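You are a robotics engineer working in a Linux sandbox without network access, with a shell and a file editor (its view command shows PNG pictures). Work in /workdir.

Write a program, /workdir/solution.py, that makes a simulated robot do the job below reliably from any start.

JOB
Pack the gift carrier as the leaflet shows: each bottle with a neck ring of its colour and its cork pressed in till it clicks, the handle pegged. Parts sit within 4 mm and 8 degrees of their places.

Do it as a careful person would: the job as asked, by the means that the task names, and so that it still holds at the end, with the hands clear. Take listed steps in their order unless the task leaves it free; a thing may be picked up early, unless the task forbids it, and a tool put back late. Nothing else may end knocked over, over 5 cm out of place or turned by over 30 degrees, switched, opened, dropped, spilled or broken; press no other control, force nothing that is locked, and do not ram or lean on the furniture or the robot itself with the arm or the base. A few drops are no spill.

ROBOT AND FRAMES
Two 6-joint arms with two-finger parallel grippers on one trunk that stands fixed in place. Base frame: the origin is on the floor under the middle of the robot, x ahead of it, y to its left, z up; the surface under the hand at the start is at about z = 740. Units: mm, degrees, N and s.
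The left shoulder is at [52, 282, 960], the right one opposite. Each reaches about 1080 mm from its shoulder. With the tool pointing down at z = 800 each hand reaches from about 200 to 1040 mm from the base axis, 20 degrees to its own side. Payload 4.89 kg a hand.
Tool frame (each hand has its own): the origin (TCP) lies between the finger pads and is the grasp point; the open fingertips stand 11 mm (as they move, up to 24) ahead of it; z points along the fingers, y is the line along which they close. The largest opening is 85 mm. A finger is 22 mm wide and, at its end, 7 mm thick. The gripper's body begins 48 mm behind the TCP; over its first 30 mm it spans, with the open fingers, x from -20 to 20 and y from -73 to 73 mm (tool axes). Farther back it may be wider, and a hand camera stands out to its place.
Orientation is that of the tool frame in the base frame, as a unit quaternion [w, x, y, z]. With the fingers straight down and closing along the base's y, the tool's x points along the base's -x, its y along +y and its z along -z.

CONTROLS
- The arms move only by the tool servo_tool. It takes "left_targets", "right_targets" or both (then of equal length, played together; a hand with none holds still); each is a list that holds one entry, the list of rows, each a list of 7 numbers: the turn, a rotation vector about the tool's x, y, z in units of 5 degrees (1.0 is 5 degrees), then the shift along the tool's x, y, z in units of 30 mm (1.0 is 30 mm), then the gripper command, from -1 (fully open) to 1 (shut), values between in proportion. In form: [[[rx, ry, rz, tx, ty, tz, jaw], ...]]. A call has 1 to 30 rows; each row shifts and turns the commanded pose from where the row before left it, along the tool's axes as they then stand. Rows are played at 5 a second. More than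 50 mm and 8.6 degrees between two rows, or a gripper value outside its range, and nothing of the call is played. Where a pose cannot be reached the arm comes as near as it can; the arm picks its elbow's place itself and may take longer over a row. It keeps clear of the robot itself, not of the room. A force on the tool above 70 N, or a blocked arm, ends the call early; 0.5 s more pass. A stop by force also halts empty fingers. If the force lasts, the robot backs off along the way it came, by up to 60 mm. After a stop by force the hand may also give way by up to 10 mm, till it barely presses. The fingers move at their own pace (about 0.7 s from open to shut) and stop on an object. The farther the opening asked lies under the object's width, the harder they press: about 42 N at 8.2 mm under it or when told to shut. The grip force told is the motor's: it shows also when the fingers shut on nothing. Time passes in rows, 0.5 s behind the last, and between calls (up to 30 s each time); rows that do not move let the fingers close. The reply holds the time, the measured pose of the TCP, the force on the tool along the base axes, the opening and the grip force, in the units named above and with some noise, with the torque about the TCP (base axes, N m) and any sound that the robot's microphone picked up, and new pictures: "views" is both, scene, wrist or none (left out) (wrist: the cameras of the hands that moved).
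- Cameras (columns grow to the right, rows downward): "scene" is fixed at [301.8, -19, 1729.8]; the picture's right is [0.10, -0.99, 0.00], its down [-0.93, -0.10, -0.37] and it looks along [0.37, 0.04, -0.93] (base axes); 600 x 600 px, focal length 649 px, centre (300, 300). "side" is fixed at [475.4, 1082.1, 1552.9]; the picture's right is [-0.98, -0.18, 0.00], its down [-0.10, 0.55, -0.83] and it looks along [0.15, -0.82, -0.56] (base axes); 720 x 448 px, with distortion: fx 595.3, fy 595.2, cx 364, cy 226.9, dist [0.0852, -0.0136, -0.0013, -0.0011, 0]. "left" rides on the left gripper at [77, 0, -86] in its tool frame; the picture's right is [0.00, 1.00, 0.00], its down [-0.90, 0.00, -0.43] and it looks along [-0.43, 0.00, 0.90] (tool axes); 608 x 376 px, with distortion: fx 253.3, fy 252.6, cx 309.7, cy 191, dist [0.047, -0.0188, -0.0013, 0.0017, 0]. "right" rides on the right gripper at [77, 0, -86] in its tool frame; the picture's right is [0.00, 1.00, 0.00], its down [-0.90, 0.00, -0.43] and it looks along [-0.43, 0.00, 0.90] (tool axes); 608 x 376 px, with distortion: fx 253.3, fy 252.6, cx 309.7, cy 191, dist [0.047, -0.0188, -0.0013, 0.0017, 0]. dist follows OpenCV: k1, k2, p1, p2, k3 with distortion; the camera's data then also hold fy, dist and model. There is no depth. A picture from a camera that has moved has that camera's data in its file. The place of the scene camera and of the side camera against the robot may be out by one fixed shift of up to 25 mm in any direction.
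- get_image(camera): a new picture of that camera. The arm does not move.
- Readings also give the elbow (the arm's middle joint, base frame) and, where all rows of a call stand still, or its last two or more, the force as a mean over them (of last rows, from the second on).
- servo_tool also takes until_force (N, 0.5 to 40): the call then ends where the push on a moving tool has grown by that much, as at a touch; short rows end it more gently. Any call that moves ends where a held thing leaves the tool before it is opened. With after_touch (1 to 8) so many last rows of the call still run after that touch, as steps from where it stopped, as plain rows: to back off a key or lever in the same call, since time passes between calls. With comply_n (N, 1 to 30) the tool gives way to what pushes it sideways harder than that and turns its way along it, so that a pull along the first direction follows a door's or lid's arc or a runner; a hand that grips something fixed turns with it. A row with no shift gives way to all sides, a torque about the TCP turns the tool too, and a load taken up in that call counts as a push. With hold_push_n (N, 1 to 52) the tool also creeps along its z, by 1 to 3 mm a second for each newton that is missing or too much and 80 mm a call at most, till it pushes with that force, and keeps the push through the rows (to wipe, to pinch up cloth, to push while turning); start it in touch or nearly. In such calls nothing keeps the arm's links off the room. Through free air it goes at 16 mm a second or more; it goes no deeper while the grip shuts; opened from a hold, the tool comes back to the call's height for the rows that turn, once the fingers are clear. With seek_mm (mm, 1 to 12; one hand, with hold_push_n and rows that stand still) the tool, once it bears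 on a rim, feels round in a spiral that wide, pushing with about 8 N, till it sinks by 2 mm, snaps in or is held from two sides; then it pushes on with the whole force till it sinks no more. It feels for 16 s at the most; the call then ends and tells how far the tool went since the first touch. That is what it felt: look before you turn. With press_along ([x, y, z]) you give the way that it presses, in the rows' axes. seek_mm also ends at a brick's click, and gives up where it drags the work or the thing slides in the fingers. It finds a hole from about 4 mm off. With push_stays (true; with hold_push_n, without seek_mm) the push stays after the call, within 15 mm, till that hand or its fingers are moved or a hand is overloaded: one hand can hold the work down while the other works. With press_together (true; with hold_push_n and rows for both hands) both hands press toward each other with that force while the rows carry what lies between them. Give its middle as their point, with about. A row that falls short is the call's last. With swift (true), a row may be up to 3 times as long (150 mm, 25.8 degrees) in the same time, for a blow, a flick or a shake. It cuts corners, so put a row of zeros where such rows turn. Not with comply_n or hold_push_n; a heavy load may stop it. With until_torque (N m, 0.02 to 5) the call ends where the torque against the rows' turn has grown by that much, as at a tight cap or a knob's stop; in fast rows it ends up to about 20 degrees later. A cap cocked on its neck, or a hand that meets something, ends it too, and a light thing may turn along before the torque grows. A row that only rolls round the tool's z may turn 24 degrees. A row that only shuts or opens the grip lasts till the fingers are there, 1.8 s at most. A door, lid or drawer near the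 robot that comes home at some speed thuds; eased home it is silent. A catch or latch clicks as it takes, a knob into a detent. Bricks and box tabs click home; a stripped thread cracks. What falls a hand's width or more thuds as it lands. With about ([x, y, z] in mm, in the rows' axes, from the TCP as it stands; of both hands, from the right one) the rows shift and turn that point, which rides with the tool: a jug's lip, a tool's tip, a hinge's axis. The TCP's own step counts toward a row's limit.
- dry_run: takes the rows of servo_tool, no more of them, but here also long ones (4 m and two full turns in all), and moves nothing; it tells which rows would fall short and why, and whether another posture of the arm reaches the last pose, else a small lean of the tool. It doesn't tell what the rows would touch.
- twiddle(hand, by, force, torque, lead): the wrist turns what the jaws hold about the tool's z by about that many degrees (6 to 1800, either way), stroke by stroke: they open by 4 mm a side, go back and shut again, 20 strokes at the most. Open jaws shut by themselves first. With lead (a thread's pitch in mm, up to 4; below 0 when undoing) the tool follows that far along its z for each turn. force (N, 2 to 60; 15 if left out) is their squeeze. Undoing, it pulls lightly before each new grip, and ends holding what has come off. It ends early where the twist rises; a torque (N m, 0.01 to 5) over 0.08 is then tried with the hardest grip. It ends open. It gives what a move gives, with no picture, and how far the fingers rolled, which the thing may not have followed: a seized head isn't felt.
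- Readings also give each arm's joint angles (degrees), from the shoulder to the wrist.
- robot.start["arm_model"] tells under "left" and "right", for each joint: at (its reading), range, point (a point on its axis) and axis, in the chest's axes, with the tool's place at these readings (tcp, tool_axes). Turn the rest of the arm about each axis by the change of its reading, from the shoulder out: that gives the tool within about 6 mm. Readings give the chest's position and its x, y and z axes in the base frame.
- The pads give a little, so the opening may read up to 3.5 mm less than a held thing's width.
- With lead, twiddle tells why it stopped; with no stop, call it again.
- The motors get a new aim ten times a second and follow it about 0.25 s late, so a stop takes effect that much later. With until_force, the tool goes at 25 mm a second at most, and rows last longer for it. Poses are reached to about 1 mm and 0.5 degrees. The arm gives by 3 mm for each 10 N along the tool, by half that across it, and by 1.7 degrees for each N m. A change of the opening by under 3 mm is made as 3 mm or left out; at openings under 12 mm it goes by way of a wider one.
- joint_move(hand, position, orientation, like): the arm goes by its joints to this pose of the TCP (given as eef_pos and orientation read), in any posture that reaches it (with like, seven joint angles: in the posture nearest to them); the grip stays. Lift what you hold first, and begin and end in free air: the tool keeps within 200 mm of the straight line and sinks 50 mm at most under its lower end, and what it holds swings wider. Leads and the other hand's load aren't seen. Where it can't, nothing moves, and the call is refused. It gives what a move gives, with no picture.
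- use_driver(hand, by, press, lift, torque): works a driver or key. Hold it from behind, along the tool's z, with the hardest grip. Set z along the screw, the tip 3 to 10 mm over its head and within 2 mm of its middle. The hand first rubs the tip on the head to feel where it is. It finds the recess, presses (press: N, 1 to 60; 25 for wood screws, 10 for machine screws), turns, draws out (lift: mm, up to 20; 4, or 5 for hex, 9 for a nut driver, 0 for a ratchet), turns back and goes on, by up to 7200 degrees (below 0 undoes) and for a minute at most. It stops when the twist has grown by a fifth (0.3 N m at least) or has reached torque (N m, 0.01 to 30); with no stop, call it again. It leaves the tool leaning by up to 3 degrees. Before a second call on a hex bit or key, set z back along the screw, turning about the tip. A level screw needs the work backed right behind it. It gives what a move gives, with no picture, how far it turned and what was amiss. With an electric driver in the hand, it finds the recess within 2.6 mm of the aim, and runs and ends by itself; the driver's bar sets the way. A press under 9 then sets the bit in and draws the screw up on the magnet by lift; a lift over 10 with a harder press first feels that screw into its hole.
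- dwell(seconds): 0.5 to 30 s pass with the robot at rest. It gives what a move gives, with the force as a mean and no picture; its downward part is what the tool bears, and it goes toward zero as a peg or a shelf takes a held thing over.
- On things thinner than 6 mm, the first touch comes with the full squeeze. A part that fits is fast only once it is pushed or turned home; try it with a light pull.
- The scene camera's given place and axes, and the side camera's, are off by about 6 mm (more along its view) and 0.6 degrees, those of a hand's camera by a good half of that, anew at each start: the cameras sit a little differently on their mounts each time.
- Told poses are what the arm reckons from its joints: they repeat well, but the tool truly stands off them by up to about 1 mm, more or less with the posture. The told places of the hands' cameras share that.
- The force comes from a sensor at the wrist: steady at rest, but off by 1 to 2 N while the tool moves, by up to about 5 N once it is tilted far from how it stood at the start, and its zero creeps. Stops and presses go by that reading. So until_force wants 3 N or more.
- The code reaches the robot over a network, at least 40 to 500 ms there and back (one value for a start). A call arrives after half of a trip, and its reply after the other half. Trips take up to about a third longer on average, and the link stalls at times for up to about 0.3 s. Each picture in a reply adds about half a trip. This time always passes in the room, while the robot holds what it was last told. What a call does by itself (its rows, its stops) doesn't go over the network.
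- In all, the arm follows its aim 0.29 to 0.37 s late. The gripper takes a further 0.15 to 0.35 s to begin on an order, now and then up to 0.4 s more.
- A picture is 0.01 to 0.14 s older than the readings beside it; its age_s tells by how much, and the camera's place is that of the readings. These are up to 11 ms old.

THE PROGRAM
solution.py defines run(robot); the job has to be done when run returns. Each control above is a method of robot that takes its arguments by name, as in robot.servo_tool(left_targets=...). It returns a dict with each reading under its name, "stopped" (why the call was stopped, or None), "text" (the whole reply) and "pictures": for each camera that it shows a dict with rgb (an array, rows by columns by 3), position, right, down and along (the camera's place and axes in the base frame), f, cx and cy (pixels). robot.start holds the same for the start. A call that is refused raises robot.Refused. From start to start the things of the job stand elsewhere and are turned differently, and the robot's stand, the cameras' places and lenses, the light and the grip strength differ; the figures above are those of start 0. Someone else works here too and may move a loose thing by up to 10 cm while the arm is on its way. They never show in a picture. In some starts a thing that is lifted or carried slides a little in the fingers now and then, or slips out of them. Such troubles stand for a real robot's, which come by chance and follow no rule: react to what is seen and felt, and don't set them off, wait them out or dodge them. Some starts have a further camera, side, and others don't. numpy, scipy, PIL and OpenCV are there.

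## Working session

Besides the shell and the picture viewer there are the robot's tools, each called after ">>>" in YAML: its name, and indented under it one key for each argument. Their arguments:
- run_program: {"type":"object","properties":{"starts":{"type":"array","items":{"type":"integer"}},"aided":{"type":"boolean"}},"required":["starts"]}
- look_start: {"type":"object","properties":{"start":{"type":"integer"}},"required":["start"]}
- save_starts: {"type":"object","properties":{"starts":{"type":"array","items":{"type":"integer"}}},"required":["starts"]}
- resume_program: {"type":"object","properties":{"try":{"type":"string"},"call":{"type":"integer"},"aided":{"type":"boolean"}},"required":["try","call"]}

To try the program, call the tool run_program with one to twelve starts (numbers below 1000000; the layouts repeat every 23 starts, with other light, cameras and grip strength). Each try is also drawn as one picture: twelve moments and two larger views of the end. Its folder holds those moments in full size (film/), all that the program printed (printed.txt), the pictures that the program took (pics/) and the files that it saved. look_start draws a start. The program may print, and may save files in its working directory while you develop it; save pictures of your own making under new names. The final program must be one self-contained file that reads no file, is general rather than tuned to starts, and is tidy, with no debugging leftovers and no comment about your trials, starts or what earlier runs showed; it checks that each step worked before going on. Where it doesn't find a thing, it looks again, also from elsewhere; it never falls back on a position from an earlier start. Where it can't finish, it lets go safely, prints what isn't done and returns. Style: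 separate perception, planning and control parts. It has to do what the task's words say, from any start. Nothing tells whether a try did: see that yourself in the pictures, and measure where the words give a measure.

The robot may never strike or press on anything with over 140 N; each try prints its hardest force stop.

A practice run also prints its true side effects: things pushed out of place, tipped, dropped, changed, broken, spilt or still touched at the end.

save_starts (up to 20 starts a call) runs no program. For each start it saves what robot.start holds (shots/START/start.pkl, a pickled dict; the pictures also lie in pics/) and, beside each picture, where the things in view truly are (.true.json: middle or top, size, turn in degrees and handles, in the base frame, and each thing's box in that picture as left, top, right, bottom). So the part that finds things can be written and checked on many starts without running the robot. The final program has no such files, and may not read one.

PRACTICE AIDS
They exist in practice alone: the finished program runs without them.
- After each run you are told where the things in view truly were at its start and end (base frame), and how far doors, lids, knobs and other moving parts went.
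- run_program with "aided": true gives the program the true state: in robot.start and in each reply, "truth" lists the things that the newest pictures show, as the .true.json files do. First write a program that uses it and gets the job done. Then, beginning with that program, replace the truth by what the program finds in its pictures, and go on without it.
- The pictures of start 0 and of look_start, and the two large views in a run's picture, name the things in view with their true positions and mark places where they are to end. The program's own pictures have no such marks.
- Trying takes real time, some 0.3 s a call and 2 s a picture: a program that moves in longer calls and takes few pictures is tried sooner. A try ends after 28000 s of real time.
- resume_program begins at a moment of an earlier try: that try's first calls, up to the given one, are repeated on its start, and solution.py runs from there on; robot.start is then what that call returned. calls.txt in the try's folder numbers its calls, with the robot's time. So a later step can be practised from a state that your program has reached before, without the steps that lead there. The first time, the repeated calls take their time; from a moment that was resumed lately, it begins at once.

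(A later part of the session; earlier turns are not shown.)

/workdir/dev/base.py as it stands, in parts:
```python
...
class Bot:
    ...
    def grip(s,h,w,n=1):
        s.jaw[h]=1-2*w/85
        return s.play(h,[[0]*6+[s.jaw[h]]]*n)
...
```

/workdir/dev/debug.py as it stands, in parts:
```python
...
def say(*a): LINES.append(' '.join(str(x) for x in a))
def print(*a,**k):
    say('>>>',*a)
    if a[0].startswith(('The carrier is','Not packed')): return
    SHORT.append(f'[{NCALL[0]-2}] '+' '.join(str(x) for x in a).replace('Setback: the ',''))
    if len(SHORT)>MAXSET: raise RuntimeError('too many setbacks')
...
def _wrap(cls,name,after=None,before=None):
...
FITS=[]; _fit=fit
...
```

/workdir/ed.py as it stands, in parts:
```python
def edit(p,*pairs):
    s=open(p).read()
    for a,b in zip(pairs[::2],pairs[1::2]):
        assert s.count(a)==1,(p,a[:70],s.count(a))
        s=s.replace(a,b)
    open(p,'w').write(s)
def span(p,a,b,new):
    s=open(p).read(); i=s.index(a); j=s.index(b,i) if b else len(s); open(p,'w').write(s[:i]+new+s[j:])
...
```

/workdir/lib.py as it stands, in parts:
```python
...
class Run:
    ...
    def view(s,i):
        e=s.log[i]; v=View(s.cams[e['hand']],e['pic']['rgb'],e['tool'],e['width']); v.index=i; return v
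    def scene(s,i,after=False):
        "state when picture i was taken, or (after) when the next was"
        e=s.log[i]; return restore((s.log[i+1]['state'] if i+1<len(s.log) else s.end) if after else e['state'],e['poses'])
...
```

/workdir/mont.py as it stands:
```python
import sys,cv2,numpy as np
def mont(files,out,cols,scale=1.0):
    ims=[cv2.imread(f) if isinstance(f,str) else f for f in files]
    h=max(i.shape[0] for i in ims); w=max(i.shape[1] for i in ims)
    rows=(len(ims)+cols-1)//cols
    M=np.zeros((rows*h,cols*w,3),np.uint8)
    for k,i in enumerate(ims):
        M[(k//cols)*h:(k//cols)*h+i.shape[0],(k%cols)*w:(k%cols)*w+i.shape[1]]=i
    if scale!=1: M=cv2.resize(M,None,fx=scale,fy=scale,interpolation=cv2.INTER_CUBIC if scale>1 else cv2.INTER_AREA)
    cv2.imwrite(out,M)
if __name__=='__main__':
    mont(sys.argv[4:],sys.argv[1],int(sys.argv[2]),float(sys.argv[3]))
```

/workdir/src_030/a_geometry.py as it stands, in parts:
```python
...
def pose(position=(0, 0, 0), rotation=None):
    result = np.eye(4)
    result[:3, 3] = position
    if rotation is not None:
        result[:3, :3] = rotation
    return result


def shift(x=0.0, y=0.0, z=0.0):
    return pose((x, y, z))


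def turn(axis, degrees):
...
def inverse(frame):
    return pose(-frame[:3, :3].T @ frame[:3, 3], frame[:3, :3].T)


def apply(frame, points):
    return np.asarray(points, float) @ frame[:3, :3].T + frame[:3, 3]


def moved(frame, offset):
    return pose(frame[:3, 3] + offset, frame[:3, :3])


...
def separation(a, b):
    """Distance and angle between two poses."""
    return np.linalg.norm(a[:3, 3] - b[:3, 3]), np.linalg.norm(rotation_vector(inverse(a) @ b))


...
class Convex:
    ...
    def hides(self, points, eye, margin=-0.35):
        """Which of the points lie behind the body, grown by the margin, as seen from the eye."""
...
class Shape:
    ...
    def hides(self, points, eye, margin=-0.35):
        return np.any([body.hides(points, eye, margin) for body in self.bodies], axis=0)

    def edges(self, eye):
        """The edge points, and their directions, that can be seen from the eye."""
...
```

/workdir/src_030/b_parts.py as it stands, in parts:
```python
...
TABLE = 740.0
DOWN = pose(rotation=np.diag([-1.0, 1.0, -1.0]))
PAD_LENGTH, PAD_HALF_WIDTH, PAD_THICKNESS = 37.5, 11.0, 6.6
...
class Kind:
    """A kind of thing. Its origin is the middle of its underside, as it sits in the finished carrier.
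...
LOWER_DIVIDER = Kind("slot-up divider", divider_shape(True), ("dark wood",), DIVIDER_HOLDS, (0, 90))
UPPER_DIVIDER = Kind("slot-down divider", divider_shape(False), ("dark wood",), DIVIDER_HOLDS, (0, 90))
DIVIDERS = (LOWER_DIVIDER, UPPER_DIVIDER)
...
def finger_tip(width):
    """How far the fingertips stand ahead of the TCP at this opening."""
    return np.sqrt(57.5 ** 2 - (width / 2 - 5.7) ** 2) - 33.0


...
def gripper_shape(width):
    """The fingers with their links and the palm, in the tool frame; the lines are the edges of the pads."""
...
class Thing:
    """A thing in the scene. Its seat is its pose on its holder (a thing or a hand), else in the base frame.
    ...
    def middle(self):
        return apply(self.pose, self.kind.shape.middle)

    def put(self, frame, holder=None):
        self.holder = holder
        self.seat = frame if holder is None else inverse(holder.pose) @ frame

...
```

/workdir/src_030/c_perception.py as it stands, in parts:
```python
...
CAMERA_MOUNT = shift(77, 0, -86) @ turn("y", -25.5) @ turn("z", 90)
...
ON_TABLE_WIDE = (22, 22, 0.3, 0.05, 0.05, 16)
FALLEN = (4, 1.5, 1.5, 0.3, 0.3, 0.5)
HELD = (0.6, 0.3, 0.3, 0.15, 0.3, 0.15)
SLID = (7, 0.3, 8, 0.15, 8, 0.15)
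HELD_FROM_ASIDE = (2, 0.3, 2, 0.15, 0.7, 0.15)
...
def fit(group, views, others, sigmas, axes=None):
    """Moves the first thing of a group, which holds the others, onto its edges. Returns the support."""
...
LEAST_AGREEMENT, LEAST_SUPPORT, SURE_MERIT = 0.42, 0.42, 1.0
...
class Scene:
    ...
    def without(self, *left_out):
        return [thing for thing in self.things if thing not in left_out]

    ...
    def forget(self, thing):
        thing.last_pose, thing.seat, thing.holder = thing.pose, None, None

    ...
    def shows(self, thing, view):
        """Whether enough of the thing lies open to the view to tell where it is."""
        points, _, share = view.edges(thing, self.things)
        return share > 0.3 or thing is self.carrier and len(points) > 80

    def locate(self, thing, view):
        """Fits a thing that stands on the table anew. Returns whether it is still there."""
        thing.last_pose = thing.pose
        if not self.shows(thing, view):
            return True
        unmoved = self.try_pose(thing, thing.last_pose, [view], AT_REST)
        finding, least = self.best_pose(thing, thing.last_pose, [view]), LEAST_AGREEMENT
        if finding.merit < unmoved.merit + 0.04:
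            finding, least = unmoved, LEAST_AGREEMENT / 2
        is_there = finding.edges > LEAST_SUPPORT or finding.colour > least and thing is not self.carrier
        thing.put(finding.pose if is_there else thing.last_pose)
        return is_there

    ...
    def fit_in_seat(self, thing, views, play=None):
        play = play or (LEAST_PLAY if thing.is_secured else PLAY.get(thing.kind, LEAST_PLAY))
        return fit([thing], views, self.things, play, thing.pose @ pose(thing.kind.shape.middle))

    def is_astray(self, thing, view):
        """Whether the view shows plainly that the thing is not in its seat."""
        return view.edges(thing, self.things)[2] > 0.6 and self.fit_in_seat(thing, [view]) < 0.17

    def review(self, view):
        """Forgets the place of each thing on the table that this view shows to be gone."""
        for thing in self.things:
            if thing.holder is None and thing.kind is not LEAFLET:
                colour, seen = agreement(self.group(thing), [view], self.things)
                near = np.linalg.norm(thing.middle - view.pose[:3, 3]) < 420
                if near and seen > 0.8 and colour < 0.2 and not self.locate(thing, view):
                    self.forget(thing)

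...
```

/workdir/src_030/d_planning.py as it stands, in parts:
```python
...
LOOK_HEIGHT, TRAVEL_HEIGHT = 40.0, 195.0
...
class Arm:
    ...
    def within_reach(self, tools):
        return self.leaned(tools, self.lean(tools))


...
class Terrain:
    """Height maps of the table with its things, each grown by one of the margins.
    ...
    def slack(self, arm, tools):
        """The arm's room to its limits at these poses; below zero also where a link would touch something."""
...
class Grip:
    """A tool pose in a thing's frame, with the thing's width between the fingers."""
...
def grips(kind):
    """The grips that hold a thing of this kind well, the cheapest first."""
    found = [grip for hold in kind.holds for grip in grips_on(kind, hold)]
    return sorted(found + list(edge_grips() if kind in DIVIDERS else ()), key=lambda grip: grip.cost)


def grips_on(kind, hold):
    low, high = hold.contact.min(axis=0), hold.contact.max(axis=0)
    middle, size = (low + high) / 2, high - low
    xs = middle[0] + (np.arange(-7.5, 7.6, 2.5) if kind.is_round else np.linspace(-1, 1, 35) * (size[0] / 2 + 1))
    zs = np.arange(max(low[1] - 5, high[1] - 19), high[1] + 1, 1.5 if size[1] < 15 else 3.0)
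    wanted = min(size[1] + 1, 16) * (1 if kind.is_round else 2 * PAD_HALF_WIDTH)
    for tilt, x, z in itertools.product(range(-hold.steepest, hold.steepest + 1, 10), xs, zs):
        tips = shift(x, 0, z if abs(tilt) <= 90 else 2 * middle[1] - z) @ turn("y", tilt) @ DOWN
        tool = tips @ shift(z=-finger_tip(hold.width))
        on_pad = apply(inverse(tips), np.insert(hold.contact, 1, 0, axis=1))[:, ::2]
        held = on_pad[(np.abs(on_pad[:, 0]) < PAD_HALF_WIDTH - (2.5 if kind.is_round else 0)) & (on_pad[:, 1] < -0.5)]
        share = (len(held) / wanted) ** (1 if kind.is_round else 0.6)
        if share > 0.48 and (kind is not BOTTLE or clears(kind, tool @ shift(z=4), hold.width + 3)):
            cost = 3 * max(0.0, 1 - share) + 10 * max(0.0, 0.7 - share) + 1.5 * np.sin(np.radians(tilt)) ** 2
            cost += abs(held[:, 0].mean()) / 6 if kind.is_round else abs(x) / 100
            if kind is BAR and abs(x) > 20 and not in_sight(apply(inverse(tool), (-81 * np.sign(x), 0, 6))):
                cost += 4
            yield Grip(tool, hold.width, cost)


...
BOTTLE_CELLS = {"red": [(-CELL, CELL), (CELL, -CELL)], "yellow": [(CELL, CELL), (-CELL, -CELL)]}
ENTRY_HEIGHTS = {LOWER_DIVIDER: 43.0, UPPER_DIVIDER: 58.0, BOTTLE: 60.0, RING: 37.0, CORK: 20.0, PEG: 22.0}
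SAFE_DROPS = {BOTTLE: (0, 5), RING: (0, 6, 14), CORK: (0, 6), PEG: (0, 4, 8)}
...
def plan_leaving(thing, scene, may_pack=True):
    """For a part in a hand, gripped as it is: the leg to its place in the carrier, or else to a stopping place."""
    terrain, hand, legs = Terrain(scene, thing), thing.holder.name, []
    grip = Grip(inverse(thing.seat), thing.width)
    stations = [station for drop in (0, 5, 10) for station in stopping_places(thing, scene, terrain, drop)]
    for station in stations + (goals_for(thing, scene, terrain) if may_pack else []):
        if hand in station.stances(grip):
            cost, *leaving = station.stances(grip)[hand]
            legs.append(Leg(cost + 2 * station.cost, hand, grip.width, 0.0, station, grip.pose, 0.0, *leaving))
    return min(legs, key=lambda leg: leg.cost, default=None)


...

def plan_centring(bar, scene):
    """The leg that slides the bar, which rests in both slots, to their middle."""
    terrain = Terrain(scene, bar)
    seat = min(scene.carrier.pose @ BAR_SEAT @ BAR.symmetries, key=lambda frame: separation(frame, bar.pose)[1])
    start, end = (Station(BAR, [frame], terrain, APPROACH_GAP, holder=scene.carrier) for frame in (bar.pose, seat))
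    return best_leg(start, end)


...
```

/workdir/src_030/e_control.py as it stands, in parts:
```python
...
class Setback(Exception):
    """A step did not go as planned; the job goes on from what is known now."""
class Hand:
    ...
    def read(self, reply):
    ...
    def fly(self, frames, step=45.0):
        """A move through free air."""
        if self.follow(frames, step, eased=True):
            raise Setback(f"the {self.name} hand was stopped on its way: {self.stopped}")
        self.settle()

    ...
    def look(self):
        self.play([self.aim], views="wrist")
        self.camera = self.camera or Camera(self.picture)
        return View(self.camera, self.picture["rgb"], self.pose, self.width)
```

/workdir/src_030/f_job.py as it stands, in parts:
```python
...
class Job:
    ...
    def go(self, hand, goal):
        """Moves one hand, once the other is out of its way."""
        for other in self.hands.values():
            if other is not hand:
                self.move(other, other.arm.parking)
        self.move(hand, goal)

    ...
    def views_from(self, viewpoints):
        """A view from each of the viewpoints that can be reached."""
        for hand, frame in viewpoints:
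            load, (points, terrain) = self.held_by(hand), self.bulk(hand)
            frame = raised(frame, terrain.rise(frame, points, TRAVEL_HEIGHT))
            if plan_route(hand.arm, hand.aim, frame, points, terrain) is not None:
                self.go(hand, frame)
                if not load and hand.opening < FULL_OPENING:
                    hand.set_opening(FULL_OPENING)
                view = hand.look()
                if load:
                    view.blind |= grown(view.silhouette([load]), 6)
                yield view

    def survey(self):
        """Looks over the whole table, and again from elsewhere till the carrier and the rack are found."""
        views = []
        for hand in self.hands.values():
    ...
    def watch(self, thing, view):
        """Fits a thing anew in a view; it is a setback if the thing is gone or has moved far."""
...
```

View /workdir/v/a.png

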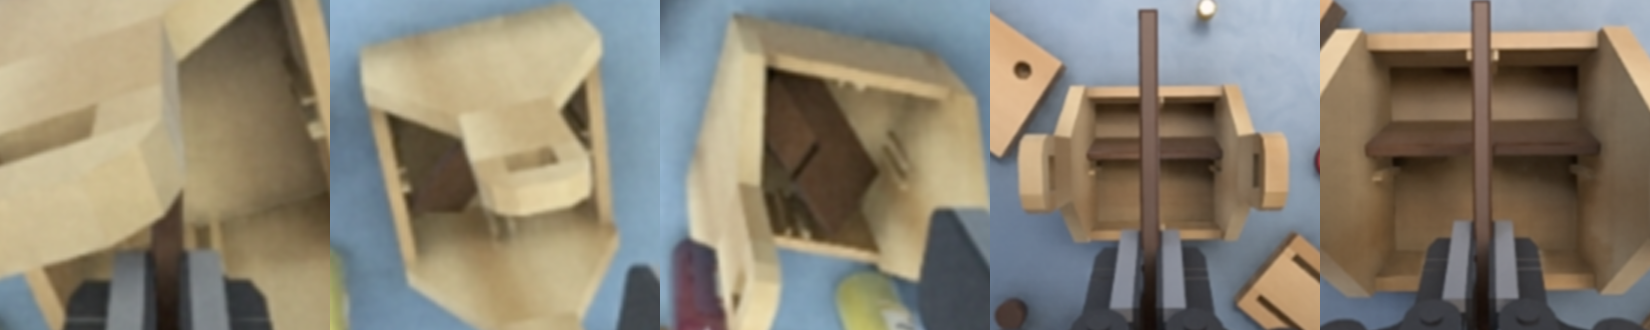

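```bash
cd /workdir && export OMP_NUM_THREADS=1 && for r in 027_start115 030_start122; do grep -A24 -m1 "TAKE slot-down" runs/$r/log.txt | grep -E "TAKE|aside|hand|HIT|>>>" | cut -c1-110 | awk '!/HIT/||n++<2'; done; grep -A16 -m1 "TAKE slot-up" runs/030_start125/log.txt | grep -E "TAKE|aside|hand|HIT|>>>" | cut -c1-110
cat > t43.py <<'E'
from lib import *
import re
ROLLED=(0.6,0.3,0.6,6,0.3,1.5)
for name in sorted(glob.glob('runs/030_start1*')):
    r=Run(name[5:]); out=[]
    for i in [int(m) for m in re.findall(r'v(\d+) aside',open(name+'/log.txt').read())][:4]:
        sc=r.scene(i+1,True); t=[t for t in sc.things if isinstance(t.holder,FakeHand)]
        if not t or t[0].kind not in DIVIDERS: continue
        t=t[0]; t.holder.pose=r.log[i+1]['tool']; views=[r.view(i),r.view(i+1)]; pads=t.holder.pose@shift(z=finger_tip(5)-2)
        others=sc.things+[Thing(Kind("hand",gripper_shape(5.),()),"black",t.holder.pose)]
        a=fit([t],views,others,HELD,pads); b=fit([t],views,others,ROLLED,pads); out.append('%.2f>%.2f %.1f'%(a,b,t.seat[2,1]*57.3))
    print(name[-3:],' | '.join(out))
E
python3 t43.py
```

```text
TAKE slot-down divider [610.5 283.8 746.2] call 62 t179 right c1.7 +20/-89>+20/179 tip [-22.6   0.   35.5]
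    v24 aside  e0.81 [-0.2 -0.8 -0. ] e0.83 [-0.2 -0.8 -0. ] 
    v26 hand  [-0.   0.1  0.  -0.2 -0.  -0. ] e0.70 alt 0.78 [-2.2  1.3  0.3] w 4.8 F [0.7 0.4 0.2] 
    v27 hand  [-0.  -0.  -0.  -0.1 -0.  -0. ] e0.45 alt 0.51 [-3.1  3.6  1.9] w 4.8 F [1.1 0.5 0.4] 
    feel 88 HIT [-0.1 -0.  44.3] F [1.2 0.7 1.4] M [-90 150 -30]
    feel 90 HIT [ 0.7  0.2 44. ] F [1.  0.6 1.6] M [-60 170 -10]
>>> Setback: the slot-down divider does not go into its place.
    v28 aside SLID e0.46 [-2.   0.9 -0.6] e0.78 [ 2.9  1.  -7.9] 
    v30 hand  [ 0.1 -0.   0.  -0.   0.   0. ] e0.68 alt 0.64 [-1.9 -0.   1.3] w 4.8 F [1.  0.3 0.4] 
TAKE slot-down divider [676.1 346.1 745.4] call 61 t196 left c1.7 +20/111>+20/112 tip [22.6  0.  35.5]
    v24 aside  e0.62 [-0.4  0.7  0.2] e0.62 [-0.5  0.8  0.3] 
    v26 hand  [ 0. -0.  0.  0. -0.  0.] e0.60 alt 0.65 [-0.4  2.6 -2.4] w 4.7 F [ 0.3 -0.3  0.1] 
    v27 hand  [-0.  0. -0.  0. -0. -0.] e0.54 alt 0.56 [-1.2  2.9 -0.9] w 4.7 F [ 0.5 -0.5 -0.1] 
    feel 86 HIT [ 0.6 -0.5 43.9] F [0.5 0.1 0.5] M [-40 110 -20]
    feel 88 HIT [ 0.9 -0.5 43.7] F [ 0.9 -0.1  0.1] M [-50 130 -70]
>>> Setback: the slot-down divider does not go into its place.
    v28 aside SLID e0.49 [-1.3  1.7 -1. ] e0.57 [ 0.5  2.5 -3.7] 
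    v30 hand  [-0.1 -0.  -0.1  0.   0.   0. ] e0.60 alt 0.66 [-1.3  0.2  1.9] w 4.7 F [ 0.8 -0.7  0.1] 
TAKE slot-up divider [736.2 202.  745.7] call 31 t81 left c6.2 +0/-103>-0/-2 tip [-19.8   0.   44.5]
    v16 aside  e0.80 [ 0.4  0.5 -0.2] e0.80 [ 0.4  0.5 -0.3] 
    v18 hand  [0.  0.2 0.  0.  0.  0. ] e0.70 alt 0.78 [-2.5  3.7  3.6] w 4.8 F [-0.1  0.1  0. ] 
    feel 52 HIT [-0.   0.2 71.9] F [ 0.1  0.4 -0.4] M [-50   0 -20]
>>> Setback: the slot-up divider met something on the way to its place.
    v19 aside SLID e0.44 [0.6 1.3 0.6] e0.68 [-1.4  1.1  4.7] 
    v21 hand  [-0.   0.   0.  -0.1  0.   0. ] e0.45 alt 0.55 [-1.1  3.  -1. ] w 4.8 F [-0.2 -0.1  0.1] 
120 0.78>0.84 0.6 | 0.82>0.83 -0.3
121 0.77>0.78 0.1 | 0.82>0.82 -0.7
122 0.60>0.61 -0.2 | 0.63>0.69 -1.7 | 0.57>0.57 0.7
123 0.71>0.76 0.0 | 0.72>0.80 -2.0
124 0.72>0.74 0.4 | 0.75>0.78 0.6
125 0.79>0.80 0.2 | 0.68>0.75 -1.4 | 0.79>0.79 0.2 | 0.80>0.82 0.9
126 0.79>0.82 0.2 | 0.67>0.67 0.4 | 0.80>0.80 0.1 | 0.80>0.80 -0.1
127 0.75>0.76 -0.3 | 0.76>0.78 1.3
128 0.79>0.81 0.2 | 0.80>0.80 0.3
129 0.62>0.64 -0.8 | 0.52>0.55 0.5 | 0.65>0.68 0.9
```

```bash
cd /workdir && python3 - <<'E'
from ed import *
edit(D,'ENTRY_HEIGHTS = {LOWER_DIVIDER: 43.0,','ENTRY_HEIGHTS = {LOWER_DIVIDER: 52.0,',
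'''    wanted = min(size[1] + 1, 16) * (1 if kind.is_round else 2 * PAD_HALF_WIDTH)
''','',
'''        on_pad = apply(inverse(tips), np.insert(hold.contact, 1, 0, axis=1))[:, ::2]
        held = on_pad[(np.abs(on_pad[:, 0]) < PAD_HALF_WIDTH - (2.5 if kind.is_round else 0)) & (on_pad[:, 1] < -0.5)]
        share = (len(held) / wanted) ** (1 if kind.is_round else 0.6)
''','''        held, share = purchase(kind, hold, tool)
''','''def grips_on(kind, hold):
''','''def purchase(kind, hold, tool):
    """Those points of a hold that lie under the pads of a tool at this pose, and their share of a full grip."""
    on_pad = apply(inverse(tool @ shift(z=finger_tip(hold.width))), np.insert(hold.contact, 1, 0, axis=1))[:, ::2]
    held = on_pad[(np.abs(on_pad[:, 0]) < PAD_HALF_WIDTH - (2.5 if kind.is_round else 0)) & (on_pad[:, 1] < -0.5)]
    depth = min(np.ptp(hold.contact[:, 1]) + 1, 16)
    return held, len(held) / depth if kind.is_round else (len(held) / (depth * 2 * PAD_HALF_WIDTH)) ** 0.6


def grips_on(kind, hold):
''','''    grip = Grip(inverse(thing.seat), thing.width)
    stations =''','''    grip = Grip(inverse(thing.seat), thing.width)
    may_pack &= thing.kind.is_round or purchase(thing.kind, thing.kind.holds[0], grip.pose)[1] > 0.42
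    stations =''','''def plan_centring(bar, scene):''','''def plan_looking(thing, scene, hand):
    """The tool pose, high over everything, from which the hand's camera sees most of a part."""
    above = shift(*thing.middle[:2], TABLE + TRAVEL_HEIGHT + 30)
    tools = hand.arm.within_reach(np.array([above @ turn("z", yaw) @ DOWN @ shift(-back)
                                            for yaw in range(0, 360, 30) for back in (30, 70)]))
    merits = [scene.share_open(thing, (tool @ CAMERA_MOUNT)[:3, 3]) - separation(tool, hand.aim)[1] / 1000
              for tool in tools]
    return tools[np.argmax(merits - 2.0 * (Terrain(scene).slack(hand.arm, tools) < 0))]


def plan_centring(bar, scene):''')
edit(C,'''FALLEN = (4, 1.5, 1.5, 0.3, 0.3, 0.5)
''','''FALLEN = (4, 1.5, 1.5, 0.3, 0.3, 0.5)
BESIDE_RAILS = (0.8, 18, 0.3, 3, 0.1, 8)
''','''    def locate(self, thing, view):''','''    def share_open(self, thing, eye):
        """The share of the thing's edges that no other thing hides from this eye."""
        points = apply(thing.pose, thing.kind.shape.edges(apply(inverse(thing.pose), eye))[0])
        hidden = [other.kind.shape.hides(apply(inverse(other.pose), points), apply(inverse(other.pose), eye))
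                  for other in self.without(thing)]
        return 1 - np.any(hidden, axis=0).mean()

    def locate(self, thing, view):''')
span(C,'    def is_astray','    def review','''    def confirm_seat(self, thing, view):
        """Returns whether a part may well be in its seat. If not, it is forgotten, or found beside its rails."""
        if view.edges(thing, self.things)[2] < 0.6:
            return True
        in_seat, seat = self.fit_in_seat(thing, [view]), thing.seat
        if thing.kind in DIVIDERS and thing.holder is self.carrier:
            beside = self.fit_in_seat(thing, [view], BESIDE_RAILS)
            if beside > max(in_seat + 0.15, LEAST_SUPPORT) and separation(seat, thing.seat)[0] > 4:
                thing.put(thing.pose)
                return False
            thing.seat = seat
        if in_seat < 0.17:
            thing.seat_below = thing.holder, seat
            self.forget(thing)
        return thing.is_found

''')
edit(F,'''        view = hand.look()
        self.watch(thing, view)
        if thing.holder and self.scene.is_astray(thing, view):
            self.scene.forget(thing)
            raise Setback(f"the {thing} is not where it was left")
''','''        view = hand.look()
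        if thing.holder and not self.scene.shows(thing, view):
            self.go(hand, plan_looking(thing, self.scene, hand))
            view = hand.look()
        self.watch(thing, view)
        if thing.holder and not self.scene.confirm_seat(thing, view):
            raise Setback(f"the {thing} is not where it was left")
''')
E
cat > dev/e12.py <<'E'
# the first try puts the slot-up divider beside its rails, unknown to the model
PACKING_ORDER=(LOWER_DIVIDER,UPPER_DIVIDER)
_lo=Job.lower; DONE=[]
def _lower(s,t,st):
    if t.kind is LOWER_DIVIDER and not DONE and st.holder is s.scene.carrier:
        DONE.append(1); h=t.holder; off=10.5*t.pose[:3,1]; P=t.pose
        h.fly([moved(h.aim,off)],3); t.put(P,h)
    return _lo(s,t,st)
Job.lower=_lower
E
cat >> dev/debug.py <<'E'
_wrap(Scene,'confirm_seat',lambda s,r,c,t,v:say(f'    confirm {t.kind.name} {r} share %.2f'%c[1],[round(e,2) for e,_ in FITS[c[0]:]]),lambda s,t,v:(len(FITS),v.edges(t,s.things)[2]))
E
export OMP_NUM_THREADS=1; python3 - <<'E'
from lib import *
import src_030 if False else None
E
python3 - <<'E'
from lib import *
print([len(grips(k)) for k in PACKING_ORDER])
exec(open('src_030/d_planning.py').read()); print([len(grips(k)) for k in PACKING_ORDER])
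E
sh mk.sh dev/e12.py
```

```text
[2509, 2509, 748, 551, 1243, 4307, 1243]
[2509, 2509, 748, 551, 1243, 4307, 1243]
  File "<stdin>", line 2
    import src_030 if False else None
                   ^^
SyntaxError: invalid syntax
```

>>> run_program:
  starts: [126,128,121]
  aided: true

```text
start 126: the program ran to its end; ended at 359 s after 129 calls; force stops 0; side effects: none; picture: runs/031_start126/film.png
truly, at the start (base frame, mm): bottle carrier middle [594.0, 55.0, 828.0], turned -47.0 degrees; slotted divider middle [607.0, 237.0, 772.0], turned -95.0 degrees; slotted divider middle [651.0, 233.0, 772.0], turned -95.0 degrees; small sloe gin bottle middle [422.0, -27.0, 800.0], turned -72.0 degrees; neck ring middle [339.0, -41.0, 746.0], turned 22.0 degrees; small sloe gin bottle middle [749.0, 93.0, 800.0], turned 120.0 degrees; neck ring middle [519.0, 174.0, 746.0], turned -83.0 degrees; small elderflower bottle middle [440.0, 231.0, 800.0], turned -91.0 degrees; neck ring middle [521.0, -124.0, 746.0], turned -147.0 degrees; small elderflower bottle middle [736.0, 316.0, 800.0], turned 108.0 degrees; neck ring middle [382.0, -181.0, 746.0], turned 142.0 degrees; handle bar middle [715.0, -233.0, 746.0], turned 91.0 degrees; brass peg middle [486.0, 20.0, 754.0], turned -20.0 degrees; brass peg middle [547.0, -276.0, 754.0], turned 128.0 degrees; cork stopper middle [522.0, -226.0, 753.0], turned 139.0 degrees; cork stopper middle [602.0, -279.0, 753.0], turned -74.0 degrees
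truly, at the end (base frame, mm): bottle carrier middle [594.0, 52.0, 828.0], turned -48.0 degrees; slotted divider middle [594.0, 52.0, 774.0], turned 132.0 degrees; slotted divider middle [594.0, 52.0, 774.0], turned 42.0 degrees; small sloe gin bottle middle [422.0, -27.0, 800.0], turned -72.0 degrees; neck ring middle [339.0, -41.0, 746.0], turned 22.0 degrees; small sloe gin bottle middle [749.0, 93.0, 800.0], turned 120.0 degrees; neck ring middle [519.0, 174.0, 746.0], turned -83.0 degrees; small elderflower bottle middle [440.0, 231.0, 800.0], turned -91.0 degrees; neck ring middle [521.0, -124.0, 746.0], turned -147.0 degrees; small elderflower bottle middle [736.0, 316.0, 800.0], turned 108.0 degrees; neck ring middle [382.0, -181.0, 746.0], turned 142.0 degrees; handle bar middle [715.0, -233.0, 746.0], turned 91.0 degrees; brass peg middle [486.0, 20.0, 754.0], turned -20.0 degrees; brass peg middle [547.0, -276.0, 754.0], turned 128.0 degrees; cork stopper middle [522.0, -226.0, 753.0], turned 139.0 degrees; cork stopper middle [602.0, -279.0, 753.0], turned -74.0 degrees
[66] slot-up divider is not where it was left. | packed 2 home 2

start 128: the program ran to its end; ended at 2421 s after 624 calls; force stops 0; side effects: none; picture: runs/031_start128/film.png
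truly, at the start (base frame, mm): 
truly, at the end (base frame, mm): bottle carrier middle [938.0, 172.0, 828.0], turned -9.0 degrees; slotted divider middle [939.0, 177.0, 771.0], turned 138.0 degrees; slotted divider middle [688.0, 289.0, 772.0], turned -109.0 degrees; small sloe gin bottle middle [880.0, 312.0, 800.0], turned 167.0 degrees; neck ring middle [554.0, 49.0, 746.0], turned -16.0 degrees; small sloe gin bottle middle [647.0, 148.0, 800.0], turned -160.0 degrees; neck ring middle [811.0, 197.0, 746.0], turned 51.0 degrees; small elderflower bottle middle [777.0, 270.0, 800.0], turned -146.0 degrees; neck ring middle [582.0, -142.0, 746.0], turned -87.0 degrees; small elderflower bottle middle [839.0, 408.0, 800.0], turned -2.0 degrees; neck ring middle [652.0, -46.0, 746.0], turned 179.0 degrees; handle bar middle [854.0, -136.0, 746.0], turned -92.0 degrees; brass peg middle [571.0, 305.0, 754.0], turned 61.0 degrees; brass peg middle [852.0, 45.0, 754.0], turned 137.0 degrees; cork stopper middle [730.0, 138.0, 753.0], turned 109.0 degrees; cork stopper middle [727.0, -203.0, 753.0], turned 118.0 degrees
[53] slot-up divider met something on the way to its place. [53] slot-up divider has slipped out of the fingers. [127] slot-up divider cannot be found. [197] slot-up divider cannot be found. [267] slot-up divider cannot be found. [337] slot-up divider cannot be found. [410] slot-up divider cannot be found. [480] slot-up divider cannot be found. [552] slot-up divider cannot be found. [623] slot-up divider cannot be found. RuntimeError('too many setbacks') | packed 0 home 0

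start 121: the program ran to its end; ended at 418 s after 161 calls; force stops 0; side effects: none; picture: runs/031_start121/film.png
truly, at the start (base frame, mm): bottle carrier middle [795.0, 5.0, 828.0], turned -89.0 degrees; slotted divider middle [639.0, 178.0, 772.0], turned -106.0 degrees; slotted divider middle [681.0, 166.0, 772.0], turned -106.0 degrees; small sloe gin bottle middle [677.0, 289.0, 800.0], turned 26.0 degrees; neck ring middle [864.0, 114.0, 746.0], turned 123.0 degrees; small sloe gin bottle middle [908.0, -34.0, 800.0], turned -180.0 degrees; neck ring middle [605.0, -165.0, 746.0], turned -180.0 degrees; small elderflower bottle middle [670.0, 31.0, 800.0], turned -83.0 degrees; neck ring middle [937.0, -102.0, 746.0], turned -20.0 degrees; small elderflower bottle middle [812.0, 179.0, 800.0], turned -71.0 degrees; neck ring middle [940.0, -258.0, 746.0], turned 156.0 degrees; handle bar middle [861.0, -197.0, 746.0], turned -79.0 degrees; brass peg middle [618.0, -5.0, 754.0], turned 10.0 degrees; brass peg middle [926.0, -172.0, 754.0], turned -19.0 degrees; cork stopper middle [560.0, 42.0, 753.0], turned -1.0 degrees; cork stopper middle [627.0, -242.0, 753.0], turned 20.0 degrees
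truly, at the end (base frame, mm): 
[71] slot-up divider does not go into its place. [95] slot-up divider is not where it was left. | packed 2 home 2
```

```bash
cd /workdir; ls; ls runs | tail -20; wc -l src/*.py; head -60 runs/031_start128/log.txt | cut -c1-260
```

```text
__pycache__
dev
ed.py
inhand.pkl
lib.py
mk.sh
mkres.py
mont.py
pics
plan_all.txt
runs
scenes
scenes_old
sh.py
shots
solution.py
src
src_013
src_014
src_016
src_018
src_021
src_025
src_027
src_030
start0
t1.py
t10.py
t11.py
t12.py
t13.py
t14.py
t15.py
t16.py
t17.py
t18.py
t19.py
t2.py
t20.py
t21.py
t22.py
t23.py
t24.py
t25.py
t26.py
t27.py
t28.py
t29.py
t3.py
t30.py
t31.py
t32.py
t33.py
t34.py
t35.py
t36.py
t37.py
t38.py
t39.py
t4.py
t40.py
t41.py
t42.py
t43.py
t5.py
t6.py
t7.py
t8.py
t9.py
tr.py
v
vl.py
027_start115
027_start116
027_start117
027_start118
027_start119
028_start113
029_start113
030_start120
030_start121
030_start122
030_start123
030_start124
030_start125
030_start126
030_start127
030_start128
030_start129
031_start121
031_start126
031_start128
   196 src/a_geometry.py
   256 src/b_parts.py
   647 src/c_perception.py
   648 src/d_planning.py
   128 src/e_control.py
   440 src/f_job.py
  2315 total
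  search 14 ['rack', 'red bottle', 'red bottle', 'yellow bottle', 'yellow bottle', 'handle bar', 'red ring', 'red ring', 'yellow ring', 'yellow ring', 'cork', 'cork', 'cork', 'cork', 'peg', 'peg']
  search 14 []
TAKE slot-up divider [646.6 304.  745.5] call 31 t82 left c9.5 +0/71>-0/-9 tip [-22.6   0.   44.5]
    v14 rack ok [-0.6  0.2  0.  -0.  -0.  -0.6] e0.67 c0.98 
    v14 slot-up divider ok [-0.6  0.4 -0.   0.   0.  -0.6] e0.79 
    v15 rack ok [ 0.4 -0.   0.1  0.  -0.   0.3] e0.65 c0.98 
    v15 slot-up divider ok [ 0.1 -0.8 -0.   0.   0.1  0.2] e0.68 
    feel 39 free [ 0.2 -0.3  0.2] F [ 0.3  0.3 -0.1] M [-40  50  40]
    open 0 4.8 grip 34.3 F [0.1 0.2 0.1]
    v16 aside  e0.82 [-0.6 -0.8 -0.1] e0.83 [-0.6 -0.9 -0.1] ERR[-0.4  0.2 -0. ] tilt 0/0.2
  LEAVE [938.4 172.6 747.9] on carrier call 47
    v18 hand  [-0.2  0.  -0.   0.1  0.   0.1] e0.86 alt 0.87 [-0.5  0.5 -0.2] w 4.8 F [ 0.1  0.2 -0.2] ERR[ 0.4  0.7 -0.8] tilt 5/5.1
    v18 carrier ok [-0.   0.1  0.1  0.   0.  -0.1] e0.83 c0.98 ERR[ 0.3  0.7 -0.1] tilt 0/0.0
      ! 53 stopped in row 14 (left hand): the held thing left the tool; the commanded pose is now the measured one | heard: thud 
    feel 53 HIT [ 0.  -0.1 23.1] F [-0.2  0.  -0.3] M [-20 -40  40]
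>>> Setback: the slot-up divider met something on the way to its place.
>>> Setback: the slot-up divider has slipped out of the fingers.
  search 3 ['slot-up divider']
  search 6 ['slot-up divider']
  search 9 ['slot-up divider']
  search 12 ['slot-up divider']
  search 14 ['slot-up divider']
  search 3 ['slot-up divider']
  search 6 ['slot-up divider']
  search 9 ['slot-up divider']
  search 12 ['slot-up divider']
  search 14 ['slot-up divider']
>>> Setback: the slot-up divider cannot be found.
  search 3 ['slot-up divider']
  search 6 ['slot-up divider']
  search 9 ['slot-up divider']
  search 12 ['slot-up divider']
  search 14 ['slot-up divider']
  search 3 ['slot-up divider']
  search 6 ['slot-up divider']
  search 9 ['slot-up divider']
  search 12 ['slot-up divider']
  search 14 ['slot-up divider']
>>> Setback: the slot-up divider cannot be found.
  search 3 ['slot-up divider']
  search 6 ['slot-up divider']
  search 9 ['slot-up divider']
  search 12 ['slot-up divider']
  search 14 ['slot-up divider']
  search 3 ['slot-up divider']
  search 6 ['slot-up divider']
  search 9 ['slot-up divider']
  search 12 ['slot-up divider']
  search 14 ['slot-up divider']
>>> Setback: the slot-up divider cannot be found.
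  search 3 ['slot-up divider']
  search 6 ['slot-up divider']
  search 9 ['slot-up divider']
  search 12 ['slot-up divider']
  search 14 ['slot-up divider']
  search 3 ['slot-up divider']
  search 6 ['slot-up divider']
  search 9 ['slot-up divider']
  search 12 ['slot-up divider']
  search 14 ['slot-up divider']
```

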